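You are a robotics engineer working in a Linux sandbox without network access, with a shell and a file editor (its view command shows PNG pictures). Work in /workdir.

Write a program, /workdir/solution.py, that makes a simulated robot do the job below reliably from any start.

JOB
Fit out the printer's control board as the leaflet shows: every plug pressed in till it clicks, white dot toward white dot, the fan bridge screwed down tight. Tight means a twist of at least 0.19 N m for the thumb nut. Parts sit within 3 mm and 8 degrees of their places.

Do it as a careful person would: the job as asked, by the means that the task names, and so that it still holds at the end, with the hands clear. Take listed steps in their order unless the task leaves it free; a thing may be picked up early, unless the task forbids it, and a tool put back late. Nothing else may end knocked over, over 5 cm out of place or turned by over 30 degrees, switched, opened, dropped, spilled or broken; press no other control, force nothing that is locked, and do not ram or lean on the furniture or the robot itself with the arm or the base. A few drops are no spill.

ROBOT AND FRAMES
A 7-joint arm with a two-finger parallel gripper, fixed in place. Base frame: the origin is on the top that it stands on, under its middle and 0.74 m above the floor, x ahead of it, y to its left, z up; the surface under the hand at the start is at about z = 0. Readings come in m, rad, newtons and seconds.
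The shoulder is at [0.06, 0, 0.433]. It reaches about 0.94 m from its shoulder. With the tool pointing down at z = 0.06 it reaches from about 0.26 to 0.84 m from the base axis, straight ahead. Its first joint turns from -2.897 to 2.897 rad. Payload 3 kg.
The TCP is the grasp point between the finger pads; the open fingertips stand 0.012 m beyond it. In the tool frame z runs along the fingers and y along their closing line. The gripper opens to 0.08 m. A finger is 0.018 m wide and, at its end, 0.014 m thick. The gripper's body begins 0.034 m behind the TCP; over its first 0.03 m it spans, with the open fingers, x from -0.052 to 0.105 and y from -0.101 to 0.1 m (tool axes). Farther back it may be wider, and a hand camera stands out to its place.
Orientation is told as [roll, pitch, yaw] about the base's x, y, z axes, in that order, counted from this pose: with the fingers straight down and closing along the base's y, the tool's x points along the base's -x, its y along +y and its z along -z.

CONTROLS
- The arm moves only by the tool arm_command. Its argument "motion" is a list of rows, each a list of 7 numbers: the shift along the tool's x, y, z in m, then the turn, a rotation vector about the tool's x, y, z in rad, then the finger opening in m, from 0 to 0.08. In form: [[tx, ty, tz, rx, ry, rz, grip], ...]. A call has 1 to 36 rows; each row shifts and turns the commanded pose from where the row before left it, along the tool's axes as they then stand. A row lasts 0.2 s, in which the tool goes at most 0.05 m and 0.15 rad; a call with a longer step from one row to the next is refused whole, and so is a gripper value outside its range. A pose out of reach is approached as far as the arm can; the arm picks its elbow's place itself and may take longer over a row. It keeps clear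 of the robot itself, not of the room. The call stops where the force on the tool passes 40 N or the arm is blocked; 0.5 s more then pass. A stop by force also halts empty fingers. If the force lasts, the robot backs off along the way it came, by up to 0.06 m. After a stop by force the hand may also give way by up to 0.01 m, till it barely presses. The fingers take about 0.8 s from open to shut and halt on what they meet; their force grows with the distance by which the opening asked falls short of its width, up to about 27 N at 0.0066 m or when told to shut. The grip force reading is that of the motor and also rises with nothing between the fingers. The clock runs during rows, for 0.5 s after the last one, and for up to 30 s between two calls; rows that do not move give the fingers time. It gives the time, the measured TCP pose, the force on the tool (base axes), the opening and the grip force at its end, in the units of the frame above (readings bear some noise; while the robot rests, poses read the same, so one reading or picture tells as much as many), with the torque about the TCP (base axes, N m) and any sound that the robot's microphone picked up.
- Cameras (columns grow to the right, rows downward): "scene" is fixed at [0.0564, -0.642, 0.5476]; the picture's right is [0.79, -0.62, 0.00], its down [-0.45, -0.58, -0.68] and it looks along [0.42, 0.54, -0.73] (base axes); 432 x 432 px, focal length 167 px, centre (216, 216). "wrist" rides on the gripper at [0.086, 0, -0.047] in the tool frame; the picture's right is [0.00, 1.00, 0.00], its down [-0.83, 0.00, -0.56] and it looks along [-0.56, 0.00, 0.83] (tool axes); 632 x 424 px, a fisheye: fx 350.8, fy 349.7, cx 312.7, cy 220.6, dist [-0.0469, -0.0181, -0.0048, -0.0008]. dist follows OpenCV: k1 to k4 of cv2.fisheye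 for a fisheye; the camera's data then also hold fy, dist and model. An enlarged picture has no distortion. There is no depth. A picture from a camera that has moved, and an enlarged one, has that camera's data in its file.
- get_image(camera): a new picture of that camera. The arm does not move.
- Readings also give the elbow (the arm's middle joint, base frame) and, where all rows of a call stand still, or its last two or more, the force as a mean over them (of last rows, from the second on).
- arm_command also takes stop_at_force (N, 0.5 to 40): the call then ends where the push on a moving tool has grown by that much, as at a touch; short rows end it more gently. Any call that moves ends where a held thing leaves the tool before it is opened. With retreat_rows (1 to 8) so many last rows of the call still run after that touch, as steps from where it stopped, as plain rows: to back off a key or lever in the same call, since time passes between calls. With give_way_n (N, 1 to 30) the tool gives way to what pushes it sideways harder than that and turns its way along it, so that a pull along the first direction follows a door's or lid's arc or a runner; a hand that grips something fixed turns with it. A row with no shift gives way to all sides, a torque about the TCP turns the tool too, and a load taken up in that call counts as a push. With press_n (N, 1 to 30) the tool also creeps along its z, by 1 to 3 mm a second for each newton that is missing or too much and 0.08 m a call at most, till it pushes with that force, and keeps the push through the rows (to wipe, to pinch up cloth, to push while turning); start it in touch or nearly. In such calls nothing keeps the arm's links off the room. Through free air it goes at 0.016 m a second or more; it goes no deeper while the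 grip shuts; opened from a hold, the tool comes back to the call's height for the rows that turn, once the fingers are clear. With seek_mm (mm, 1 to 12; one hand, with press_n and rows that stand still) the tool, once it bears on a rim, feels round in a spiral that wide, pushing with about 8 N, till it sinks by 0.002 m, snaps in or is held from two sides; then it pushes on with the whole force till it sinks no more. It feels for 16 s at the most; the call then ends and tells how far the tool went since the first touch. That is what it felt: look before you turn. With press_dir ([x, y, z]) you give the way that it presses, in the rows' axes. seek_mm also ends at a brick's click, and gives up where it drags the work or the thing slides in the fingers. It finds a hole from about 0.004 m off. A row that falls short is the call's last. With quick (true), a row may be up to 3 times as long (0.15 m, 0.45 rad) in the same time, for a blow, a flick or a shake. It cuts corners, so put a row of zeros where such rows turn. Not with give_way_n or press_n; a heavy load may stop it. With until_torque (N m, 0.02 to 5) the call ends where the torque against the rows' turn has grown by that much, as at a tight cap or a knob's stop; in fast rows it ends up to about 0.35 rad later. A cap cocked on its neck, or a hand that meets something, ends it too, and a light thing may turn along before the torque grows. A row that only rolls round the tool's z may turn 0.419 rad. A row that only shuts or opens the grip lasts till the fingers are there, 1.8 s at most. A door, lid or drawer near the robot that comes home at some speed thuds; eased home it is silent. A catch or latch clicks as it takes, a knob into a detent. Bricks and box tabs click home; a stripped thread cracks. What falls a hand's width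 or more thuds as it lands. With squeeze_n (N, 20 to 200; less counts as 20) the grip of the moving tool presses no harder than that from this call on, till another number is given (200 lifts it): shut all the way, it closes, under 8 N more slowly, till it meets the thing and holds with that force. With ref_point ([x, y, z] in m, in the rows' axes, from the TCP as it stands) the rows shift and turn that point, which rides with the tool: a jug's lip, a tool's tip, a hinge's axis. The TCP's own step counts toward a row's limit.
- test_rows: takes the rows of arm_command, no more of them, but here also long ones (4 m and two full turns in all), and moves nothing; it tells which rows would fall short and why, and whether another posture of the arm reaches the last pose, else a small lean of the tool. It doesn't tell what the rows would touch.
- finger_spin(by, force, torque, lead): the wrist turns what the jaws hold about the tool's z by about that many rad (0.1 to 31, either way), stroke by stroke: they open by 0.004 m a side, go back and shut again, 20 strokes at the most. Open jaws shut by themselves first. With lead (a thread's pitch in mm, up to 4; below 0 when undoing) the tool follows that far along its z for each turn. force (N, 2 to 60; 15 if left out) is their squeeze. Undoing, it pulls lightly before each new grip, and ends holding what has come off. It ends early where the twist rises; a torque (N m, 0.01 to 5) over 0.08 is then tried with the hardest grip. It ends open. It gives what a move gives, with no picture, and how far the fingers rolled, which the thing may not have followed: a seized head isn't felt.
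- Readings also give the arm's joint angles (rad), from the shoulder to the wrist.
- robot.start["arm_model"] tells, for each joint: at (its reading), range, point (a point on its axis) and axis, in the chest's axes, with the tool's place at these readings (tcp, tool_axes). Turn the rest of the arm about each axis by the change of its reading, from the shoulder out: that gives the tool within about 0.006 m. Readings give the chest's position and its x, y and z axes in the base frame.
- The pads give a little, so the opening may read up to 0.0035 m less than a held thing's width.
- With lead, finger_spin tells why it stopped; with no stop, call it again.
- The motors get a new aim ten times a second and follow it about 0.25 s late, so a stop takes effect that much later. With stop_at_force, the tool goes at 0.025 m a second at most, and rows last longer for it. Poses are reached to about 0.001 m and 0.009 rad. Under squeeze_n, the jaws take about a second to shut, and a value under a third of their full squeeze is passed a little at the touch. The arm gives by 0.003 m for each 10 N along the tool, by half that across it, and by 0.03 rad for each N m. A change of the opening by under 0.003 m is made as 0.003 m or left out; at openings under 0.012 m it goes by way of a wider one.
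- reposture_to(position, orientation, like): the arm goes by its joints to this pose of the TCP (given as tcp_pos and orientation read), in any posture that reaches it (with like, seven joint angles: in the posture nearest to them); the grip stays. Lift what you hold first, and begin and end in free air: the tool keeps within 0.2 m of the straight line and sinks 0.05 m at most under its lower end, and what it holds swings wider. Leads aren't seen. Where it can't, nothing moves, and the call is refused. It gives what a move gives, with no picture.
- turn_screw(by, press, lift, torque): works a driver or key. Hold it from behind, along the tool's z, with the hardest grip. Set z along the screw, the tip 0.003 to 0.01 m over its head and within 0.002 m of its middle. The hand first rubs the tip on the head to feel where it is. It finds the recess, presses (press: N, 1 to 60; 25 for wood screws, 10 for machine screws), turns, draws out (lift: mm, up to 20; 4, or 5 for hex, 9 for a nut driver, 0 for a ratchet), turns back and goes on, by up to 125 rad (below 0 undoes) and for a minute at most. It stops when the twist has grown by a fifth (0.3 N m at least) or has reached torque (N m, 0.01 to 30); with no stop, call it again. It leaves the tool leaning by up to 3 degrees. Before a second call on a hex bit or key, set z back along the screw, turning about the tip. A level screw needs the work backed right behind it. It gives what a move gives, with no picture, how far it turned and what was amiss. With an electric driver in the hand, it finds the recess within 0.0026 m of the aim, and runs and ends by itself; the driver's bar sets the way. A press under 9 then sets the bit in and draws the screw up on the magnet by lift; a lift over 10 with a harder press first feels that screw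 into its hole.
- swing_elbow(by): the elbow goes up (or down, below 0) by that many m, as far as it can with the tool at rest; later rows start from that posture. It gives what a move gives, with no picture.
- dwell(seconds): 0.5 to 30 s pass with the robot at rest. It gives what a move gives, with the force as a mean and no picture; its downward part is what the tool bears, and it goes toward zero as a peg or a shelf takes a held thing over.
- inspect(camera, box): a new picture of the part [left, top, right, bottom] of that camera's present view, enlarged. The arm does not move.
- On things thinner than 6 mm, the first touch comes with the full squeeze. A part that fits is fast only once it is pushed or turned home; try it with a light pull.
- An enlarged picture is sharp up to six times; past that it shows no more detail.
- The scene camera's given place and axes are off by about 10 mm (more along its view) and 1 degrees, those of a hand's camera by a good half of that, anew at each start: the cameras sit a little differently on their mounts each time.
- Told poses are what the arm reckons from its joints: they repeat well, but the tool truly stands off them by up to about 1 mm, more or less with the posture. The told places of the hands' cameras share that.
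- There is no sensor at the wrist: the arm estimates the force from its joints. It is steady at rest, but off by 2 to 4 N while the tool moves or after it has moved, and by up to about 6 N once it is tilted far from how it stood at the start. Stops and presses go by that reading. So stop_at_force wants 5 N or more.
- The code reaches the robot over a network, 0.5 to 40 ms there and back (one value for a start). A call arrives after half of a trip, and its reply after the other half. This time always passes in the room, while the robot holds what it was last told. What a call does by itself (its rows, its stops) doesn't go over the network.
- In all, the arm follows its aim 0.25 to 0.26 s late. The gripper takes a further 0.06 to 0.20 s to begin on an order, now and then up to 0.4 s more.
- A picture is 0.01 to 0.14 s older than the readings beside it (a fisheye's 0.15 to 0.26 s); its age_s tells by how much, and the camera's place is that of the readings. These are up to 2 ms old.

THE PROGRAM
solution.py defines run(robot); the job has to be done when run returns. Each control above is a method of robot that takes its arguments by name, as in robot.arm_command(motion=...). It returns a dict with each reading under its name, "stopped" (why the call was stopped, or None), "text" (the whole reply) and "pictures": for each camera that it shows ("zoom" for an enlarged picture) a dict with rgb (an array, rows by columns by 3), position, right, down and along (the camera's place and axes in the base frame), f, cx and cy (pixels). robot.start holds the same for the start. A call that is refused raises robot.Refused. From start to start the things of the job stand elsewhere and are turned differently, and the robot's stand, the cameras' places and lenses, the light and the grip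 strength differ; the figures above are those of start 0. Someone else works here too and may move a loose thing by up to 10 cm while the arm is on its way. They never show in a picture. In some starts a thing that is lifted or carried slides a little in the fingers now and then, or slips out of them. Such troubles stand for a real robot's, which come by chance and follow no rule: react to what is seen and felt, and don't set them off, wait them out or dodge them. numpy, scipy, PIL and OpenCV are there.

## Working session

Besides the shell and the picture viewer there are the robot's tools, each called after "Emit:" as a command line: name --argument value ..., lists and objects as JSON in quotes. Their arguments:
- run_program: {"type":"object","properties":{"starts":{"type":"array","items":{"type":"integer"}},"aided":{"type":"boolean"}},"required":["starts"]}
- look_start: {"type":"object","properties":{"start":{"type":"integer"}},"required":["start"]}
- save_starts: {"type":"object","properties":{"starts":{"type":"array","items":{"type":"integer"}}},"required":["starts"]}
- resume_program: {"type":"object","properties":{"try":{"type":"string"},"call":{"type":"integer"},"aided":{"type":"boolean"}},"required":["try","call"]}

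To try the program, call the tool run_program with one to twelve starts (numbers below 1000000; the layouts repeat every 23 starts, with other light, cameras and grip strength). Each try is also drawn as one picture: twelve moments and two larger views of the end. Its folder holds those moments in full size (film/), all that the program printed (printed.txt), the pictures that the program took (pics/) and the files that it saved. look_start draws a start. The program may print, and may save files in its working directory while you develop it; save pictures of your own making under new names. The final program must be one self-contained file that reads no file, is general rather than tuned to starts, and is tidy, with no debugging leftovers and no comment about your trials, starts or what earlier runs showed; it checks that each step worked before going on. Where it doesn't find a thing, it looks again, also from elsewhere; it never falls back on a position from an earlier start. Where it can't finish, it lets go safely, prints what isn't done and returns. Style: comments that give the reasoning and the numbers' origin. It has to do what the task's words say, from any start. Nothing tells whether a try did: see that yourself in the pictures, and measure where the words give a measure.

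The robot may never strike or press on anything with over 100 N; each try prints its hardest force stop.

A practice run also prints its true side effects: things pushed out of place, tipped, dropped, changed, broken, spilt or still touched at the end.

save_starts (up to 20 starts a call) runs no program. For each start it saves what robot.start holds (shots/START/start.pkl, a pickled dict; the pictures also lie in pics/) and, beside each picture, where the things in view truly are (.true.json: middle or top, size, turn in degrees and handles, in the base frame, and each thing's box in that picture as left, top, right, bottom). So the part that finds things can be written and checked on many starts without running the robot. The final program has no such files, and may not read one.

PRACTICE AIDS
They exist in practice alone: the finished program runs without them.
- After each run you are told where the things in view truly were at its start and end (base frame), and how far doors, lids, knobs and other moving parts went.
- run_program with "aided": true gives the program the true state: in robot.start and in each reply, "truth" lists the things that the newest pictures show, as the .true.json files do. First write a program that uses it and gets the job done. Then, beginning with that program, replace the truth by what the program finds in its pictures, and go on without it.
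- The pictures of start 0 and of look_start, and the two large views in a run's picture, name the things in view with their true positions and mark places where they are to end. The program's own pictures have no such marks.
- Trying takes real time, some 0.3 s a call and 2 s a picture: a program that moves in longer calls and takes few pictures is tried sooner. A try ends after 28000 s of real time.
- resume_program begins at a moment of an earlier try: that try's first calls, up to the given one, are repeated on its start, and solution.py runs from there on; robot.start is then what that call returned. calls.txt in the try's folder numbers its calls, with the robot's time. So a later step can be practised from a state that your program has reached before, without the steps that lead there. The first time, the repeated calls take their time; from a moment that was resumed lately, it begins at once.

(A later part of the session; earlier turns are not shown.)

```bash
cd /workdir; cat src/p5_view.py src/p6_find.py
```

```text
# ----------------------------------------------------------------------------------------------
# Pictures, and fitting a shape's edges to them
# ----------------------------------------------------------------------------------------------

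class View:
    """A picture with its camera. `mount` corrects the told camera pose, `gains` its colours."""

    def __init__(self, picture, mount=np.eye(4), gains=None):
        self.rgb = np.ascontiguousarray(picture["rgb"], np.uint8)
        u, _, vt = np.linalg.svd(np.array([picture[k] for k in ("right", "down", "along")]).T)
        self.told = pose(u @ vt, 1000 * np.array(picture["position"]))
        self.f = np.array([picture["f"], picture.get("fy", picture["f"])])
        self.centre = np.array([picture["cx"], picture["cy"]])
        self.dist = picture.get("dist")
        self.screens = []           # (shape, pose) of things that may hide what is looked for
        self.backdrop = {}          # for a colour, the mask of where the bench itself has it
        self.gains = white_balance(self.rgb) if gains is None else gains
        burnt = cv2.inRange(self.rgb, (0, 0, 0), (244, 244, 244))[..., None] == 0     # gains would tint these
        self.smooth = cv2.GaussianBlur(np.where(burnt, self.rgb, self.rgb * self.gains), (0, 0), 0.7)
        self.size = np.array(self.rgb.shape[1::-1])
        self.remount(mount)

    def remount(self, mount):
        self.T = self.told @ mount
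        self.eye = self.T[:3, 3]

    def _stretch(self, angle):
        return 1 + sum(k * angle ** (2 * i + 2) for i, k in enumerate(self.dist))

    def project(self, points):
        q = (np.asarray(points) - self.eye) @ self.T[:3, :3]
        if self.dist is None:
            return self.centre + self.f * q[..., :2] / np.maximum(q[..., 2:], 1e-3)
        r = norm(q[..., :2], axis=-1, keepdims=True) + 1e-9
        angle = np.arctan2(r, q[..., 2:])
        return self.centre + self.f * q[..., :2] / r * angle * self._stretch(np.minimum(angle, 1.2))

    def rays(self, pixels):
        q = (np.asarray(pixels, float) - self.centre) / self.f
        depth = np.ones_like(q[..., :1])
        if self.dist is not None:
            angle = r = norm(q, axis=-1, keepdims=True) + 1e-9
            for _ in range(12):
                angle = r / self._stretch(np.minimum(angle, 1.2))
            q, depth = q / r * np.sin(angle), np.cos(angle)
        return unit(np.concatenate([q, depth], -1)) @ self.T[:3, :3].T

    def on_level(self, pixels, z):
        """Where the rays through these pixels meet the level z."""
        rays = self.rays(pixels)
        return self.eye + rays * (z - self.eye[2]) / np.minimum(rays[..., 2:], -1e-3)

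    def shows(self, points, border=3):
        """Which points are inside the picture and not behind a screen."""
        u = self.project(points)
        seen = ((u >= border) & (u < self.size - border)).all(-1)
        for shape, T in self.screens:
            back = inverse(T)
            seen[seen] = ~shape.hides(apply(back, points[seen]), apply(back, self.eye))
        return seen

    def shadow(self, shape, T, grown=0):
        """Mask of the pixels that the shape covers, grown by so many pixels."""
        mask = np.zeros(self.size[::-1], np.uint8)
        for span in shape.spans:
            corners = apply(T, shape.corners[span])
            # Points between the corners too, as the fisheye bends straight edges.
            between = [corners + share * (corners[:, None] - corners) for share in (0.15, 0.3, 0.5)]
            points = np.reshape(between, (-1, 3)) if len(corners) <= 8 else corners
            points = points[(points - self.eye) @ self.T[:3, 2] > 5]
            if len(points) > 2:
                polygon = cv2.convexHull(self.project(points).round().astype(np.int32))
                cv2.fillConvexPoly(mask, polygon, 1)
                cv2.polylines(mask, [polygon], True, 1, 1 + 2 * grown)
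        return mask > 0

    def open(self):
        """Mask of the pixels that no screen covers, within the lens's circle."""
        mask = np.ones(self.size[::-1], bool)
        if self.dist is not None:
            rows, columns = np.indices(mask.shape)
            mask = np.hypot(columns - self.centre[0], rows - self.centre[1]) < 0.95 * self.f[0]
        for shape, T in self.screens:
            mask &= ~self.shadow(shape, T, 3)
        return mask

    def masks(self):
        return colour_masks(self.smooth)

    def votes(self, points, colour):
        """For each point: 1 where the picture has that colour, -1 where another, 0 where unseen."""
        pixels = self.project(points).round()
        inside = np.clip(pixels, 0, self.size - 1).astype(int)
        at = inside[..., 1], inside[..., 0]
        return ((pixels == inside).all(-1) & self.open[at]) * (2 * self.masks[colour][at].astype(np.int8) - 1)

    def tensor(self):
        """Colour gradient products (xx, xy, yy), in units of the picture's grain."""
        # The root lets edges between dark faces count about as much as bright ones.
        image = cv2.GaussianBlur(np.sqrt(self.rgb.astype(np.float32) + 12), (0, 0), 0.9)
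        gx, gy = cv2.Sobel(image, cv2.CV_32F, 1, 0), cv2.Sobel(image, cv2.CV_32F, 0, 1)
        add = np.ones((1, 3), np.float32)
        products = cv2.merge([cv2.transform(p, add) for p in (gx * gx, gx * gy, gy * gy)])
        grain = np.percentile(products[::5, ::5, 0] + products[::5, ::5, 2], 40)
        return products / np.float32(grain + 0.03)

    def edges_near(self, pixels, normals, sigma):
        """Along each normal: the offset of the picture's edge nearby, and how sure it is (0..1)."""
        reach = int(2.5 * sigma) + 2
        offsets = np.arange(-reach, reach + 1, dtype=np.float32)
        normals = normals.astype(np.float32)
        grid = pixels[:, None].astype(np.float32) + offsets[:, None] * normals[:, None]
        xx, xy, yy = cv2.split(cv2.remap(self.tensor, grid, None, cv2.INTER_LINEAR))
        nx, ny = normals[:, :1], normals[:, 1:]
        across = np.maximum(nx * nx * xx + 2 * nx * ny * xy + ny * ny * yy, 0)
        # An edge that runs over 25 degrees off the model's counts for nothing.
        power = np.maximum(across - 4.6 * (xx + yy - across), 0)[:, 1:-1]
        r = np.sqrt(across)
        left, here, right = r[:, :-2], r[:, 1:-1], r[:, 2:]
        peak = (here >= left) & (here > right)
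        at = offsets[1:-1] + peak * 0.5 * (right - left) / np.maximum(2 * here - left - right, 1e-6)
        weight = peak * power / (power + 12) * np.exp(-0.5 * (at / sigma) ** 2)
        sharpened = weight * weight
        return (sharpened * at).sum(1) / (sharpened.sum(1) + 1e-9), weight.max(1)


def shown_edges(shape, T, view):
    eye = apply(inverse(T), view.eye)
    index = shape.facing_edges(eye)
    index = index[view.shows(apply(T, shape.points[index]))]
    return index[~shape.hides(shape.points[index], eye)]


def match_edges(shape, T, view, index, sigma):
    """Look for the edge samples `index` within about sigma mm of where the pose T puts them.

    Gives their places, the direction across each edge as the camera sees it, how far along that
    direction the picture has the edge (mm), and how sure that is.
    """
    points = apply(T, shape.points[index])
    sight = points - view.eye
    across = unit(np.cross(sight, shape.tangents[index] @ T[:3, :3].T))
    pixels = view.project(points)
    normals = unit(across @ view.T[:3, :2])
    scale = np.maximum(((view.project(points + 0.1 * across) - pixels) * normals).sum(1) * 10, 0.1)
    offset, sure = view.edges_near(pixels, normals, max(1.0, sigma * float(np.median(scale))))
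    return points, across, offset / scale, sure


def slide(shape, T, view, reach, depth=0):
    """Shift T to where most of its edges show: up to `reach` mm across the line of sight, `depth` along it."""
    index = shown_edges(shape, T, view)
    if len(index) < 12:
        return T
    index = index[::1 + len(index) // 200]
    points = apply(T, shape.points[index])
    nx, ny = unit(np.cross(points - view.eye, shape.tangents[index] @ T[:3, :3].T) @ view.T[:3, :2]).T
    sight = swing(Z, points.mean(0) - view.eye)
    pixels = view.project(points)
    rates = view.project(points + sight.T[:, None]) - pixels
    steps = np.linspace(-reach, reach, 31)
    shifts = np.array(list(itertools.product(steps, steps, np.unique(np.linspace(-depth, depth, 7)))))
    grid = (pixels + np.tensordot(shifts, rates, 1)).astype(np.float32)
    pitch = norm(rates[0], axis=1).mean() * reach / 15
    strength = view.tensor[..., :1] + view.tensor[..., 2:]
    field = cv2.GaussianBlur(view.tensor / (strength + 25), (0, 0), max(0.5, 0.6 * pitch))
    xx, xy, yy = cv2.split(cv2.remap(field, grid, None, cv2.INTER_LINEAR))
    across = xx @ (nx * nx) + 2 * xy @ (nx * ny) + yy @ (ny * ny)
    return shifted(T, sight @ shifts[(2 * across - (xx + yy).sum(1)).argmax()])


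def fit(shape, T, views, sigmas, prior=None):
    """Move the pose T till the shape's edges lie on those of the pictures.

    The search narrows through `sigmas` (mm). `prior` is a pose and a 6x6 weight that holds the
    fit to it where the pictures tell little. Each camera but the last may shift a little, as told
    places scatter by some 0.3 mm. Gives the pose and the share of edges found.
    """
    size = 3 + 3 * len(views)
    slips, score = np.zeros((len(views), 3)), 0.0
    for i, sigma in enumerate(sigmas):
        if i % 3 == 0:
            shown = [shown_edges(shape, T, view) for view in views]
        H, g, found = np.zeros((size + 3, size + 3)), np.zeros(size + 3), []
        for k, (view, index) in enumerate(zip(views, shown)):
            if len(index):
                points, across, offset, sure = match_edges(shape, shifted(T, slips[k]), view, index, sigma)
                J = np.c_[across, np.cross(points - T[:3, 3], across), across]
                columns = np.r_[0:6, 6 + 3 * k:9 + 3 * k]
                H[np.ix_(columns, columns)] += J.T @ (J * sure[:, None])
                g[columns] += J.T @ (sure * offset)
                found.append(sure)
        if sum(map(len, found)) < 12:
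            return T, 0.0
        H[6:, 6:] += 8 * np.eye(size - 3)
        g[6:] -= 8 * slips.ravel()
        if prior:
            H[:6, :6] += prior[1]
            g[:6] += prior[1] @ step_between(T, prior[0])
        # While matches are loose, damping keeps the badly seen directions from running away.
        H[:6, :6] += np.diag([1, 1, 1, 100, 100, 100]) * (0.01 + 2 * min(sigma, 1) ** 2)
        step = np.linalg.solve(H[:size, :size], g[:size])
        T, score = nudged(T, step[:6]), float(np.concatenate(found).mean())
        slips[:-1] += step[6:].reshape(-1, 3)
    return T, score
# ----------------------------------------------------------------------------------------------
# Colours, and finding a part's pose with no first guess
# ----------------------------------------------------------------------------------------------

# Hue (degrees), its tolerance and the least saturation of the colours, once the picture is
# balanced so that the table has TABLE_COLOUR. The table has the heat sinks' hue, but is paler.
TABLE_COLOUR = np.array([100.0, 121, 142])
HUES = {"blue": (220, 18, 0.52), "purple": (272, 26, 0.3), "yellow": (47, 15, 0.32),
        "orange": (20, 11, 0.35), "red": (353, 15, 0.22), "green": (128, 22, 0.2),
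        "teal": (177, 13, 0.3), "pcb": (138, 32, 0.2)}


def white_balance(rgb):
    """A camera's colour gains, from a wide picture: the table is the bluest large thing in it."""
    pixels = cv2.blur(np.array(rgb, np.float32), (3, 3))[::3, ::3].reshape(-1, 3)
    pixels = pixels[pixels.min(1) > 35]
    blueness = pixels[:, 2] / pixels[:, 0]
    table = np.median(pixels[abs(np.log(blueness / np.percentile(blueness, 90))) < 0.12], axis=0)
    return (TABLE_COLOUR / table * table[1] / TABLE_COLOUR[1]).astype(np.float32)


def colour_masks(rgb):
    """Masks of the named colours in a balanced picture."""
    rgb = rgb.astype(np.float32) + 0.5
    hue, saturation, value = cv2.split(cv2.cvtColor(rgb, cv2.COLOR_RGB2HSV))
    tinted = value * saturation > 11
    masks = {name: (abs((hue - middle + 180) % 360 - 180) < span) & (saturation > least) & tinted
             for name, (middle, span, least) in HUES.items()}
    plain = ~np.any(list(masks.values()), axis=0)
    masks["table"] = plain & (rgb[..., 2] > 1.15 * rgb[..., 0]) & (abs(hue - 208) < 30) & (value > 32)
    masks["black"] = plain & ~masks["table"] & (value < 95)
    masks["white"] = plain & ~masks["table"] & (value > 65)
    return masks


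def place_flat(views, tests, low, high, frame=np.eye(4)):
    """Where a large thing stands: the pose on the table that best passes colour tests.

    A test is (points, colour, weight); x, y and the turn are tried between `low` and `high` in
    `frame`, at random and then ever nearer the best. Gives the pose and its score.
    """
    def score(trials):
        R, total = frame[:3, :3] @ spin_z(np.radians(trials[:, 2])), 0
        for points, colour, weight in tests:
            points = points @ R.transpose(0, 2, 1) + apply(frame, trials * [1, 1, 0])[:, None]
            votes = sum(view.votes(points, colour) for view in views)
            total = total + weight * (votes > 0).mean(1)
        return total

    random = np.random.default_rng(0)
    trials, spread = random.uniform(low, high, (12000, 3)), (np.array(high) - low) / 25
    for _ in range(7):
        best = trials[np.argsort(-score(trials))[:60]]
        trials = np.vstack([best, np.repeat(best, 15, axis=0) + random.normal(size=(900, 3)) * spread])
        spread = spread * 0.6
    return frame @ pose(about(Z, best[0, 2]), best[0] * [1, 1, 0]), score(best[:1])[0]


def rim(w, d, z, count=7):
    """Points round a w by d rectangle."""
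    corners = outline(w, d)
    return stack(*[(corners + share * (np.roll(corners, 1, 0) - corners), z) for share in np.arange(count) / count])


def sight_board(views, near, within):
    tests = [(np.vstack([rim(205, 125, 10, 5), rim(120, 20, 10, 3)]), "pcb", 0.6), (rim(240, 160, 5, 5), "pcb", -0.2),
             (rim(290, 205, 0, 5), "table", 0.2)]
    return place_flat(views, tests, (*(near[:2] - within), 0), (*(near[:2] + within), 180))


def sight_leaflet(views, board):
    def face(half, shares):
        return np.array([share * LEAFLET_RIDGE + x * X for x in half for share in shares])

    inside = np.vstack([face(np.linspace(-200, 200, 13), [0.015, 0.07]), face((-202, -185, 185, 202), (0.15, 0.3, 0.5))])
    outside = np.vstack([face(np.linspace(-200, 200, 13), [0]) - 5 * Y, face((-217, 217), (0.02, 0.08, 0.15, 0.25))])
    tests = [(inside, "white", 0.3), (inside, "table", -0.7), (outside, "table", 0.7)]
    return place_flat(views, tests, (-300, 90, -45), (300, 400, 45), level(board))


def sight_holder(views, board, side):
    inside = np.vstack([rim(180, 120, 6), rim(140, 90, 6, 3)])
    tests = [(inside, "white", 0.6), (inside, "table", -0.6), (rim(198, 138, 0), "table", 0.4)]
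    return place_flat(views, tests, (side * 290 - 110, -160, -40), (side * 290 + 110, 160, 40), level(board))


def sphere(n):
    """n directions spread evenly."""
    z = 1 - (2 * np.arange(n) + 1) / n
    a = np.arange(n) * math.pi * (3 - math.sqrt(5))
    return np.c_[np.sqrt(1 - z * z) * np.cos(a), np.sqrt(1 - z * z) * np.sin(a), z]


@functools.cache
class Gallery:
    """Small colour-label pictures of a shape from all sides, centred on its main colour."""

    SIZE = 40

    def __init__(self, kind):
        self.shape = shape = kind.shape
        main = kind.main
        self.colours = sorted(set(shape.colours) - {"any"}, key=lambda name: (name != main, name))
        self.pitch = 1.2 * norm(shape.high - shape.low) / self.SIZE
        steps = (np.arange(self.SIZE) - (self.SIZE - 1) / 2) * self.pitch
        self.grid = np.stack([*np.meshgrid(steps, steps), np.zeros((self.SIZE,) * 2)], -1).reshape(-1, 3)
        self.sides = [swing(Z, direction) for direction in sphere(260)]
        self.anchors, pictures = [], []
        for R in self.sides:
            anchor = shape.middle
            for _ in range(2):
                origins = anchor + self.grid @ R.T
                labels = self.labels(origins, np.tile(R[:, 2], (len(origins), 1)))
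                centred, anchor = anchor, origins[labels[0]].mean(0) if labels[0].any() else anchor
            self.anchors.append(centred)
            pictures.append(labels.ravel())
        self.pictures = np.array(pictures, np.float32)

    def labels(self, origins, directions):
        names = np.array(self.shape.colours + [""])[self.shape.first_hit(origins, directions)]
        return np.array([names == name for name in self.colours])

    def sampled(self, view, points):
        """The view's colours at these points, like labels(); a half where it may be the bench that shows."""
        column, row = np.clip(view.project(points).round(), 0, view.size - 1).astype(int).reshape(-1, self.SIZE ** 2, 2).T
        seen = np.stack([view.masks[name][row, column].T for name in self.colours], 1).astype(np.float32)
        if self.colours[0] in view.backdrop:
            seen[:, 0] *= 1 - 0.5 * view.backdrop[self.colours[0]][row, column].T
        return seen

    def guesses(self, view, centre, count):
        """The most different poses that explain the blob of the main colour round `centre`."""
        frames = [swing(Z, centre - view.eye) @ about(Z, a) for a in range(0, 360, 8)]
        seen = self.sampled(view, centre + np.array([self.grid @ F.T for F in frames]))
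        weight = np.where(np.arange(len(self.colours)) == 0, 1, 0.6)[:, None].astype(np.float32)
        scores = self.pictures @ ((seen - np.float32(0.5)) * weight).reshape(len(frames), -1).T
        found = []
        for flat in np.argsort(-scores, axis=None)[:600]:
            i, j = divmod(flat, len(frames))
            R = frames[j] @ self.sides[i].T
            if all(np.trace(R.T @ T[:3, :3]) < 1 + 2 * math.cos(math.radians(22)) for T in found):
                found.append(pose(R, centre - R @ self.anchors[i]))
                if len(found) == count:
                    break
        return found

    def agreement(self, T, view):
        """How well the shape at T explains the view's colours (0..1)."""
        centre = apply(T, self.shape.middle)
        points = centre + self.grid @ swing(Z, centre - view.eye).T
        shown = view.shows(points)
        want = self.labels(apply(inverse(T), points), unit(points - view.eye) @ T[:3, :3]) & shown
        seen = self.sampled(view, points)[0] * shown
        return (want * seen).sum() / max((want.any(0) | (seen[0] == 1)).sum(), 1)


def mark_seen(kind, T, view):
    """1 if the part's white dot shows where the pose T puts it, -1 if it ought to but doesn't, else 0."""
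    if kind.mark is None:
        return 0
    mark = T @ kind.mark
    spot = apply(mark, [0.2 * Z])
    if (unit(view.eye - spot[0]) @ mark[:3, 2] < 0.25 or not view.shows(spot)[0]
            or kind.shape.hides(apply(inverse(T), spot), apply(inverse(T), view.eye))[0]):
        return 0
    points = apply(mark, stack((circle(0.7, sides=12), 0), (circle(2.4, sides=12), 0)))
    palest = cv2.remap(view.smooth, view.project(points)[None].astype(np.float32), None, cv2.INTER_LINEAR)[0].min(1)
    return 1 if np.median(palest[:12]) > 1.25 * np.median(palest[12:]) + 8 else -1


COARSE, FINE = (1.5, 1.2, 1, 0.8, 0.6, 0.5), (0.5, 0.4, 0.3, 0.2, 0.15, 0.15)


def rated_fit(kind, T, view, sigmas, hold=0.02):
    """Fit a part, and rate it by its edges, its colours and its dot: about 1.5 for a sure match."""
    T, edges = fit(kind.shape, T, [view], sigmas, (T, np.diag([1, 1, 1, 100, 100, 100]) * hold))
    return edges + Gallery(kind).agreement(T, view) + 0.08 * mark_seen(kind, T, view), T


def best_first(results):
    return sorted(results, key=lambda result: -result[0])


def right_way_round(kind, rating, T, view):
    """Only small things tell a plug's sides apart, so its other turns get a trial of their own."""
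    turns = () if kind.mark is None else (90, 180, 270) if kind is GREEN else (180,)
    return best_first([(rating, T)] + [rated_fit(kind, T @ pose(about(Z, a)), view, COARSE[1:] + FINE) for a in turns])[0]


def plain_pose(kind, T):
    """Of a round part's equal poses, the one whose x axis is most nearly up; a spacer is never upside down."""
    if kind is SPACER and T[2, 2] < 0:
        T = T @ pose(about(X, 180), kind.height * Z)
    return T @ pose(about(Z, heading(T[2]))) if kind.round else T


def grounded(kind, T, eye, floor):
    """T moved along the line of sight till the part rests at the height `floor`."""
    sight = apply(T, kind.shape.middle) - eye
    return shifted(T, sight * (floor - apply(T, kind.shape.corners)[:, 2].min()) / sight[2])


def recognise(kind, view, point, floor):
    """Rating and pose of the best match of this kind near a point, resting at about the height `floor`."""
    mask = view.masks[kind.main] & ~view.backdrop.get(kind.main, np.False_)
    rows, columns = np.nonzero(mask[::3, ::3])
    sight = unit(point - view.eye)
    rays = view.rays(3 * np.c_[columns, rows])
    spots = view.eye + rays * norm(point - view.eye) / (rays @ sight)[:, None]
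    spots = spots[view.shows(spots)]
    for _ in range(3):
        near = norm(spots - point, axis=1) < 1.1 * kind.radius
        if near.sum() < 10:
            return 0.0, None
        point = spots[near].mean(0)
    guesses = [grounded(kind, T, view.eye, floor) for T in Gallery(kind).guesses(view, point, 4 if kind.round else 9)]
    if kind.round:
        guesses.append(slide(kind.shape, grounded(kind, pose(p=point - kind.shape.middle), view.eye, floor), view, 10))
    results = best_first(rated_fit(kind, T, view, COARSE) for T in guesses)
    results = best_first(rated_fit(kind, T, view, FINE) for _, T in results[:3])
    return right_way_round(kind, *results[0], view)
```

```bash
cd /workdir; cat src/p7_arm.py src/p8_bench.py
```

```text
# ----------------------------------------------------------------------------------------------
# Moving the arm and taking pictures
# ----------------------------------------------------------------------------------------------

CAMERA = pose(turn((-0.4682, -0.4686, 1.5196)), (85.8, -0.23, -46.6))    # as told, in the tool frame
CARRY_HEIGHT = 68   # under the hand and its load: the posts, the tallest things on the board, reach 55
SHARPEST = 6.0      # enlargement beyond which no more detail shows


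class Mishap(Exception):
    """A step did not work out; the caller looks at what is there now and plans again."""


class NoWay(Mishap):
    """There is no clear way to a pose; nothing has moved."""


class Arm:
    def __init__(self, robot):
        self.robot = robot
        self.reading = robot.start
        self.aim = self.pose                # the commanded pose, from which rows count
        self.grip = min(self.width, 80)     # the commanded opening
        self.load = np.zeros((0, 16))       # boxes of what is held, in the tool frame
        self.mount = np.eye(4)
        self.heard = ""
        self.obstacles = lambda: np.vstack([TABLE, STAND])
        self.wide = View(robot.start["pictures"]["wrist"])

    @property
    def pose(self):
        roll, pitch, yaw = self.reading["orientation"]
        return pose(turn(yaw * Z) @ turn(pitch * Y) @ turn(roll * X) @ FINGERS_DOWN,
                    1000 * np.array(self.reading["tcp_pos"]))

    @property
    def joints(self):
        return np.array(self.reading["joint angles"])

    @property
    def width(self):
        return 1000 * self.reading["width"]

    @property
    def force(self):
        return np.array(self.reading["contact_force"])

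    def call(self, control, **arguments):
        """Run a control that moves; gives why it stopped early, or None."""
        self.reading = getattr(self.robot, control)(**arguments)
        self.heard += str(self.reading.get("heard") or "")
        if self.reading["stopped"]:
            self.aim = self.pose
        return self.reading["stopped"]

    def line(self, goal, step=25.0, **options):
        """Move straight to the pose `goal`, `step` mm a row."""
        distance, angle = apart(self.aim, goal)
        n = min(36, max(1, math.ceil(distance / step), math.ceil(angle / 7)))
        shift = (goal[:3, 3] - self.aim[:3, 3]) / n
        spin = turn_vector(self.aim[:3, :3].T @ goal[:3, :3]) / n
        rows = [[*(shift @ self.aim[:3, :3] @ turn(i * spin) / 1000), *spin, self.grip / 1000] for i in range(n)]
        self.aim = goal
        return self.call("arm_command", motion=np.array(rows).tolist(), **options)

    def shift(self, by, step=25.0, **options):
        return self.line(shifted(self.aim, by), step, **options)

    def rest(self, rows=1, **options):
        return self.call("arm_command", motion=[[0, 0, 0, 0, 0, 0, float(self.grip) / 1000]] * rows, **options)

    def set_grip(self, opening):
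        if abs(opening - self.grip) > 0.1:
            self.grip = opening
            self.rest()

    def body(self, opening=None):
        """Boxes of all that rides with the tool."""
        return np.vstack([HAND, fingers(max(self.grip, self.width) if opening is None else opening), self.load])

    def best_posture(self, T, obstacles, near=None, pull=0.25):
        """The easiest posture for T whose forearm is clear, and its cost; or (None, inf)."""
        options = postures(T)
        near = self.joints if near is None else near
        costs = strain(options) + pull * norm(options - near, axis=1)
        for i in np.argsort(costs)[:40:8]:
            if gap(forearm(options[i])[1], obstacles, 5) > 0:
                return options[i], costs[i]
        return None, math.inf

    def _leg_ok(self, a, b, body, obstacles, room):
        """Whether the joint-space line from a to b is clear and stays near the tool's straight line."""
        n = max(3, math.ceil(abs(b - a).max() / 0.05))
        start, end = forward(a)[0][:3, 3], forward(b)[0][:3, 3]
        for share in sorted(np.arange(1, n + 1) / n, key=lambda s: (s * 4) % 1):
            T, links = forearm(a + share * (b - a))
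            bulge = norm(T[:3, 3] - start - share * (end - start))
            if bulge > (70 if len(self.load) else 150) or T[2, 3] < min(start[2], end[2]) - (40 if T[2, 3] > 110 else 8):
                return False
            if gap(np.vstack([placed(body, T), links]), obstacles, room) < room:
                return False
        return True

    def _legs(self, a, b, check, depth):
        """Postures that lead from a to b, halving the way and pulling its middle onto the line."""
        if check(a, b):
            return [b]
        if depth == 0:
            return None
        middle = (a + b) / 2
        ends = np.array([forward(q)[0][:3, 3] - SHOULDER for q in (a, b)])
        point = ends.mean(0)
        point[:2] *= max(1, min(norm(ends[:, :2], axis=1).mean(), 330) / norm(point[:2]))   # round the trunk
        options = postures(pose(forward(middle)[0][:3, :3], point + SHOULDER + 5 * depth * Z))
        if len(options) and abs(options - middle).max(1).min() < 0.8:
            middle = options[norm(options - middle, axis=1).argmin()]
        first = self._legs(a, middle, check, depth - 1)
        second = first and self._legs(middle, b, check, depth - 1)
        return first + second if second else None

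    def route(self, start, goal):
        """The lowest clear list of postures from `start` to `goal`, over the top of all parts; or None."""
        body, obstacles = self.body(), self.obstacles()

        def room(q):
            T, links = forearm(q)
            return gap(np.vstack([placed(body, T), links]), obstacles)

        def raised(q, height):
            T = forward(q)[0]
            out = (T[:3, 3] - SHOULDER) * [1, 1, 0]
            rise = max(0, height - lowest(placed(body, T), Z))
            inward = np.clip(norm(out) - np.clip(norm(out), 350, 650), -rise, rise) * min(1, height / 200)
            options = postures(shifted(T, rise * Z - inward * unit(out)))
            return options[norm(options - q, axis=1).argmin()] if rise > 4 and len(options) else q

        for height, depth in ((CARRY_HEIGHT, 3), (110, 2), (170, 3), (260, 3), (380, 3)):
            stops, path = [start, raised(start, height), raised(goal, height), goal], []
            for a, b in zip(stops, stops[1:]):
                if a is not b:
                    least = min(room(a), room(b))
                    least = min(8, 0.6 * least, least) - 1
                    legs = self._legs(a, b, lambda p, q: self._leg_ok(p, q, body, obstacles, least), depth)
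                    if legs is None:
                        break
                    path += legs
            else:
                return path
        return None

    def travel(self, goal, posture=None):
        """Go to the pose `goal` through free air."""
        if posture is None:
            posture = self.best_posture(goal, self.obstacles())[0]
        path = posture is not None and self.route(self.joints, posture)
        if not path:
            raise NoWay("no clear way to the next pose")
        self.follow(path, goal)

    def follow(self, path, goal):
        for q in path:
            self.aim = goal if q is path[-1] else forward(q)[0]
            R = self.aim[:3, :3] @ FINGERS_DOWN
            angles = [math.atan2(R[2, 1], R[2, 2]), -math.asin(np.clip(R[2, 0], -1, 1)), math.atan2(R[1, 0], R[0, 0])]
            try:
                stopped = self.call("reposture_to", position=(self.aim[:3, 3] / 1000).tolist(),
                                    orientation=angles, like=q.tolist())
            except self.robot.Refused as refusal:
                self.aim, stopped = self.pose, str(refusal)
            if stopped:
                raise Mishap(stopped)

    def sight(self, tool=None):
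        """The wrist camera at this tool pose, as a view that is good for its geometry only."""
        view = copy.copy(self.wide)
        view.told = (self.pose if tool is None else tool) @ CAMERA
        view.remount(self.mount)
        return view

    def picture(self, points=None):
        """The wrist camera's whole picture, or an enlarged one that takes in these points."""
        if points is None:
            picture = self.robot.get_image(camera="wrist")["pictures"]["wrist"]
        else:
            pixels, size = self.sight().project(points), self.wide.size
            middle = np.clip((pixels.min(0) + pixels.max(0)) / 2, 20, size - 20)
            half = max(np.ptp(pixels, axis=0).max() / 2, 0.42 * size[0] / SHARPEST)
            window = np.r_[np.maximum(middle - half, 0), np.minimum(middle + half, size)].round().astype(int)
            picture = self.robot.inspect(camera="wrist", box=window.tolist())["pictures"]["zoom"]
        view = View(picture, self.mount, self.wide.gains)
        view.screens = [(finger_shape(round(self.width)), self.pose)]
        return view
# ----------------------------------------------------------------------------------------------
# What is known about the bench, and looking for it
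# ----------------------------------------------------------------------------------------------

UNSEEN_ROOM = np.array([box((-2000, -2000, 0), (2000, 2000, 275))])    # nothing tops the leaflet
STAND_SHAPE = Shape([("black", block(450, 356, 72, 103, -75, 46)), ("black", block(400, 280, 0, 72, -100, 45)),
                     ("white", block(230, 170, 103, 440, 25))], 500)
UPRIGHT = np.diag([0, 0, 1e3, 1e8, 1e8, 0])     # a fit's weight that keeps a thing flat on the table


class Part:
    def __init__(self, kind, T):
        self.kind, self.T, self.fitted = kind, T, False
        self.moves = 0      # how often it has been set on the table

    @property
    def middle(self):
        return apply(self.T, self.kind.shape.middle)

    @property
    def boxes(self):
        return placed(self.kind.boxes, self.T)


def ball(centre, radius):
    return centre + radius * sphere(20)


def straight_down(along):
    """A liking for cameras that look straight down, the picture's long side in this direction."""
    return lambda camera: 30 * (1 + camera[2, 2]) - 3 * abs(camera[:3, 0] @ along)


class Bench:
    def __init__(self, arm):
        self.arm = arm
        self.board = self.leaflet = None
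        self.holders = []           # (shape, boxes, pose)
        self.parts = []
        self.board_looks = []       # (told camera pose, points on the board, the same as that camera saw them)
        self.tcp_looks = []         # the TCP as the camera saw it
        self.grid = np.array([SHOULDER * X + about(Z, a) @ X * r for r in range(390, 640, 40) for a in range(-120, 121, 5)])
        self.bare = np.zeros(len(self.grid), bool)
        arm.obstacles = self.obstacles

    def fixtures(self):
        """Boxes of all that is not a part."""
        if self.leaflet is None:
            return np.vstack([UNSEEN_ROOM, STAND])
        return np.vstack([TABLE, STAND, placed(np.vstack([BOARD_BOXES, WALL]), self.board),
                          placed(LEAFLET_BOXES, self.leaflet), *[placed(boxes, T) for _, boxes, T in self.holders]])

    def obstacles(self, but=None):
        return np.vstack([self.fixtures(), *[part.boxes for part in self.parts if part is not but]])

    def screens(self):
        return [(STAND_SHAPE, np.eye(4))] + ([] if self.leaflet is None else [(LEAFLET, self.leaflet)])

    def picture(self, points=None):
        view = self.arm.picture(points)
        return self.annotated(view) if self.leaflet is not None else view

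    def annotated(self, view):
        """Tell a view what hides parts, and where the bench has a part's colour."""
        view.screens += self.screens()
        pcb, white = view.shadow(PCB, self.board, 2), view.shadow(PLATE, self.board, 2)
        for shape, _, T in self.holders:
            white |= view.shadow(shape, T, 2)
        green = view.smooth[..., 1]
        if pcb.any():       # the green plugs are brighter than the circuit board, but not than their sockets
            view.backdrop["green"] = pcb & (green < 1.4 * np.median(green[pcb])) | view.shadow(TERMINALS, self.board, 2)
        view.backdrop["white"] = white
        return view

    def look_at(self, point, distance, dislike=lambda camera: 0.0):
        """Bring the wrist camera to where it has a free sight of the point from that far."""
        arm, obstacles, options = self.arm, self.obstacles(), []
        body = arm.body()
        for yaw, pitch, roll in itertools.product(range(0, 360, 20), (34, 17, 0, -15), (0, -25, 25)):
            R = about(Z, yaw) @ about(X, roll) @ about(Y, pitch) @ FINGERS_DOWN
            T = pose(R, point - R @ apply(CAMERA, distance * Z))
            camera = T @ CAMERA
            ring = point + np.c_[circle(15, sides=4), np.zeros(4)]
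            hidden = sum(shape.hides(apply(inverse(P), ring), apply(inverse(P), camera[:3, 3])).sum()
                         for shape, P in self.screens())
            if gap(placed(body, T), obstacles) >= 25:
                posture, cost = arm.best_posture(T, obstacles)
                if posture is not None:
                    options.append((cost + 3 * hidden + abs(roll) / 80 + dislike(camera), T, posture))
        for _, T, posture in sorted(options, key=lambda option: option[0])[:6]:
            path = arm.route(arm.joints, posture)
            if path:
                return arm.follow(path, T)
        raise Mishap("no place to look from")

    def measure_board(self, guesses, doubt):
        """Fit the board, which is within `doubt` mm of one of the guesses, in a new picture."""
        view = self.picture(apply(guesses[0], rim(236, 156, 0, 2)))
        guesses = [slide(BOARD, slide(BOARD, T, view, doubt, doubt), view, 3) for T in guesses]
        T, score = max((fit(BOARD, T, [view], (2, 1.5, 1, 0.7, 0.5, 0.4, 0.3, 0.2, 0.2)) for T in guesses),
                       key=lambda result: result[1])
        DEBUG("board", score=score, step=step_between(guesses[0], T)[:3])
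        if score < 0.33:
            return False
        points = BOARD.points[shown_edges(BOARD, T, view)]
        points = points[np.linspace(0, len(points) - 1, 16).astype(int)]
        self.board_looks.append((view.told, points, apply(inverse(view.T) @ T, points)))
        self.board = T
        self.solve_mount()
        return True

    def measure_pads(self):
        """See where the fingers stand from the camera; unlike the board, this is free of the arm's errors."""
        pads, tool = pad_shape(self.arm.grip), self.arm.pose
        view = self.arm.picture(apply(tool, 1.15 * pads.corners))
        view.screens = []
        T, score = fit(pads, slide(pads, tool, view, 3, 3), [view], FINE, (tool, np.diag([0, 0, 0, 1e4, 1e6, 1e4])))
        DEBUG("pads", view, score=score, off=(inverse(tool) @ T)[:3, 3])
        if score > 0.4 and apart(T, tool)[0] < 3:
            self.tcp_looks.append(apply(inverse(view.T), T[:3, 3]))
            self.solve_mount()

    def solve_mount(self):
        """The camera's mount and the board's pose that best agree with all looks at the board and the pads."""
        flat = level(self.board, BOARD_TOP)

        def unpack(z):
            return pose(turn(z[3:6] / 1000), z[:3]), nudged(flat, np.r_[z[6:9], 0, 0, z[9] / 1000])

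        def misfit(z):
            mount, board = unpack(z)
            # Far pictures count for less. The last terms hold the mount and the board's height
            # to what is known of them beforehand.
            errors = [(apply(told @ mount, seen) - apply(board, points)).ravel() * 200 / norm(seen.mean(0))
                      for told, points, seen in self.board_looks]
            errors += [apply(CAMERA @ mount, tcp) * 15 for tcp in self.tcp_looks]
            return np.concatenate([*errors, z[:3] / 4, z[3:6] / 8, z[8:9] * 3])

        result = least_squares(misfit, np.ones(10), diff_step=1e-3)
        DEBUG("mount", x=result.x, rms=np.sqrt((result.fun ** 2).mean()))
        self.arm.mount, self.board = unpack(result.x)

    def find_board(self):
        """Find the board roughly in the start's pictures, else from high up; then exactly."""
        start = [View(picture) for picture in self.arm.robot.start["pictures"].values()]
        rough = [sight_board([view], np.array([300, 0]), np.array([500, 700])) for view in start]
        rough = [T for T, score in sorted(rough, key=lambda result: -result[1]) if score > 0.4]
        for T in rough + [pose(about(Z, a), about(Z, a) @ (520, 0, 0)) for a in (0, 40, 80, -40, -80)]:
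            try:
                self.look_at(T[:3, 3], 440, straight_down(T[:3, 0]))
            except Mishap:
                continue
            view = self.picture()
            T, score = sight_board([view], T[:3, 3], 250)
            T = level(T, BOARD_TOP)
            if score > 0.4 and self.measure_board([T, T @ pose(about(Z, 180))], 21):
                view.remount(self.arm.mount)
                return view
        raise Mishap("the board is nowhere to be seen")

    def calibrate(self):
        """See the board from different sides, as the camera sits a little askew on its mount."""
        for x in (0, -40, 40, 0):
            def sameness(camera):
                return -min(apart(camera, told)[1] + 1.5 * angle_between(camera[:3, 2], told[:3, 2])
                            for told, _, _ in self.board_looks) / 30
            self.look_at(apply(self.board, (x, 0, 0)), 200, sameness)
            self.measure_board([self.board], 24 if len(self.board_looks) < 3 else 8)
        self.measure_pads()

    def floor_at(self, points):
        """Height of the table, tray or board under each point."""
        slabs = [(self.board, (129, 87), 4), (self.board, (110, 70), BOARD_TOP)]
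        slabs += [(T, (94, 64), 6) for _, _, T in self.holders]
        return np.max([z * (abs(apply(inverse(T), points)[..., :2]) < half).all(-1) for T, half, z in slabs], axis=0)

    def settled(self, kind, T, eye, most):
        """T moved along the line of sight, which a picture tells least about, till the part rests on something."""
        sight = unit(apply(T, kind.shape.middle) - eye)
        shifts = np.linspace(-most, most, 41)[:, None] * sight
        points = apply(T, kind.shape.points) + shifts[:, None]
        return shifted(T, shifts[abs((points[..., 2] - self.floor_at(points)).min(1)).argmin()])

    def note_bare_table(self, view):
        """Remember the places within easy reach that a wide picture shows to be bare table."""
        votes = view.votes(self.grid[:, None] + stack((circle(45, sides=12), 0), (circle(20, sides=6), 0)), "table")
        x, y, _ = apply(inverse(self.board), self.grid).T
        self.bare |= ((votes > 0).mean(1) > 0.9) & (abs(x) < 480) & (-330 < y) & (y < 120)     # clear of edge and wall

    def bare_spots(self, part):
        things = self.obstacles(but=part)[len(TABLE):]
        return np.array([spot for spot in self.grid[self.bare]
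                         if gap(box(spot, spot + 60 * Z)[None], things, 50) >= 50]).reshape(-1, 3)

    def blobs(self, view):
        """Patches of the parts' colours in a wide picture that no known thing explains: (colour, place, mm2)."""
        trays = view.shadow(BOARD, self.board, 2)
        green = view.masks["green"] & ~trays
        for shape, _, T in self.holders:
            trays |= view.shadow(shape, T, 2)
        free = view.open.copy()
        for part in self.parts:
            free &= ~view.shadow(part.kind.shape, part.T, 3)
        ground = (view.masks["table"] | trays).astype(np.float32)
        # Things on the floor or on a shelf aren't surrounded by the table.
        free &= cv2.blur(ground, (61, 61)) > 0.4 * cv2.blur(view.open.astype(np.float32), (61, 61))
        white = cv2.morphologyEx((view.masks["white"] & ~trays).astype(np.uint8), cv2.MORPH_OPEN, np.ones((4, 4)))
        masks, found = {**view.masks, "green": green, "white": white > 0}, []
        for colour in dict.fromkeys(kind.main for kind in KINDS):
            mask = cv2.morphologyEx(masks[colour].astype(np.uint8), cv2.MORPH_CLOSE, np.ones((3, 3)))
            _, _, stats, centres = cv2.connectedComponentsWithStats(mask * view.open)
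            for pixels, centre in zip(stats[1:, cv2.CC_STAT_AREA], centres[1:]):
                point = view.on_level(centre, 12)
                distance = norm(point - view.eye)
                area = pixels * (distance / view.f[0]) ** 2
                least, most = (110, 900) if colour == "white" else (30, 9000)
                if (pixels > 8 and least < area < most and distance < 1.6 * view.eye[2] and norm(point[:2]) < 1050
                        and free[int(centre[1]), int(centre[0])]):
                    found.append((colour, point, area))
        return found

    def scan(self, wide, within=1.6):
        """Bring the list of loose parts up to date from a wide picture, taking a close-up of each new patch."""
        for part in [part for part in self.parts if not part.fitted]:
            place = wide.shadow(part.kind.shape, part.T, 1)
            if wide.shows(ball(part.middle, part.kind.radius), 20).all() and wide.open[place].all():
                if wide.masks["table"][place].mean() > 0.8:
                    print("gone", part.kind.name, part.middle)  # DEBUG
                    self.parts.remove(part)
        for colour, point, area in self.blobs(wide):
            if norm(point - wide.eye) > within * wide.eye[2] or any(
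                    gap(part.boxes, box(point, point)[None]) < 12 for part in self.parts if not part.fitted):
                continue
            if colour == "orange" and area > 900:
                self.examine_bridge(wide, point)
            else:
                self.examine([kind for kind in KINDS if kind.main == colour and kind is not BRIDGE], point)

    def examine(self, kinds, point):
        view, floor = self.picture(ball(point, 36)), self.floor_at(point)
        results = best_first((*recognise(kind, view, point, floor), kind) for kind in kinds)
        rating, T, kind = results[0]
        DEBUG("examine", view, kind, T, point=point, floor=floor, kinds=[k.name for k in kinds], ratings=[r[0] for r in results])
        if rating > 0.95:
            self.parts.append(Part(kind, plain_pose(kind, self.settled(kind, T, view.eye, 12))))

    def examine_pockets(self):
        """The two tall plugs show little from above, so their pockets in the tray are tried directly."""
        tray = self.holders[1][2]
        for kind, place in ((RADIO, (70, 35, 6)), (STICK, (46, -35, 6))):
            view = self.picture(ball(apply(tray, place) + 20 * Z, 36))
            guesses = [slide(kind.shape, tray @ pose(about(Z, a), place), view, 4) for a in (0, 180)]
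            rating, T = best_first(rated_fit(kind, T, view, FINE, 20) for T in guesses)[0]
            DEBUG("pocket", view, kind, T, ratings=[rating])
            if rating > 0.8:
                self.parts.append(Part(kind, T))

    def refit(self, part):
        """Measure a part anew from near by; False if it isn't there."""
        kind = part.kind
        view = self.picture(ball(part.middle, kind.radius + 18))
        rating, T = rated_fit(kind, slide(kind.shape, part.T, view, 6), view, COARSE + FINE)
        rating, T = right_way_round(kind, rating, T, view)
        first = rating  # DEBUG
        if rating < 1.25 and kind is not BRIDGE:
            rating, T = best_first([(rating, T), recognise(kind, view, part.middle, self.floor_at(part.middle))])[0]
        DEBUG("refit", view, kind, T, ratings=[first, rating], dot=mark_seen(kind, T, view), change=step_between(part.T, T) * [1, 1, 1, 57, 57, 57], settle=(self.settled(kind, T, view.eye, 4) - T)[2, 3])
        if rating > 0.9:
            part.T = plain_pose(kind, T if part.fitted else self.settled(kind, T, view.eye, 0.8))
        return rating > 0.9

    def examine_bridge(self, wide, point):
        z = self.floor_at(point)
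        ends = np.vstack([rim(34, 38, z + 4, 3) + x * X for x in (-90, 90)])
        tests = [(ends, "orange", 1), (rim(120, 32, z + 14), "black", 0.5), (rim(230, 54, z + 4), "orange", -0.5)]
        T = shifted(place_flat([wide], tests, (*(point[:2] - 110), 0), (*(point[:2] + 110), 180))[0], z * Z)
        view = self.picture(apply(T, rim(250, 70, 0, 2)))
        rating, T = rated_fit(BRIDGE, slide(BRIDGE.shape, T, view, 6), view, (3, 2, 2) + COARSE + FINE[:3])
        DEBUG("bridge", view, BRIDGE, T, ratings=[rating])
        if rating > 0.95:
            self.parts.append(Part(BRIDGE, T))

    def survey(self):
        self.arm.grip = 60
        self.arm.shift(max(0, 390 - self.arm.pose[2, 3]) * Z, 45)      # the hand may start just over the leaflet
        views = [self.find_board()]
        self.leaflet = sight_leaflet(views, self.board)[0]
        self.calibrate()
        views[0].remount(self.arm.mount)
        for side, (shape, boxes) in ((-1, DRIVER_HOLDER), (1, PLUG_HOLDER)):
            self.look_at(apply(self.board, (side * 210, -60, 0)), 440, straight_down(self.board[:3, 1]))
            views.append(self.arm.picture())
            self.leaflet = sight_leaflet(views, self.board)[0]
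            wide = copy.copy(views[-1])
            wide.open = wide.open & ~np.any([wide.shadow(*screen, 3) for screen in self.screens()], axis=0)
            T, score = sight_holder([views[0], wide], self.board, side)
            view = self.picture(apply(T, rim(200, 140, 0, 2)))
            T2, s2 = fit(shape, T, [view], (2, 1.5, 1, 0.7, 0.5, 0.4), (T, UPRIGHT))
            print("holder", score, s2, step_between(T, T2))  # DEBUG
            self.holders.append((shape, boxes, T2))
            self.note_bare_table(wide)
            if side > 0:
                self.examine_pockets()
            self.scan(wide)
```

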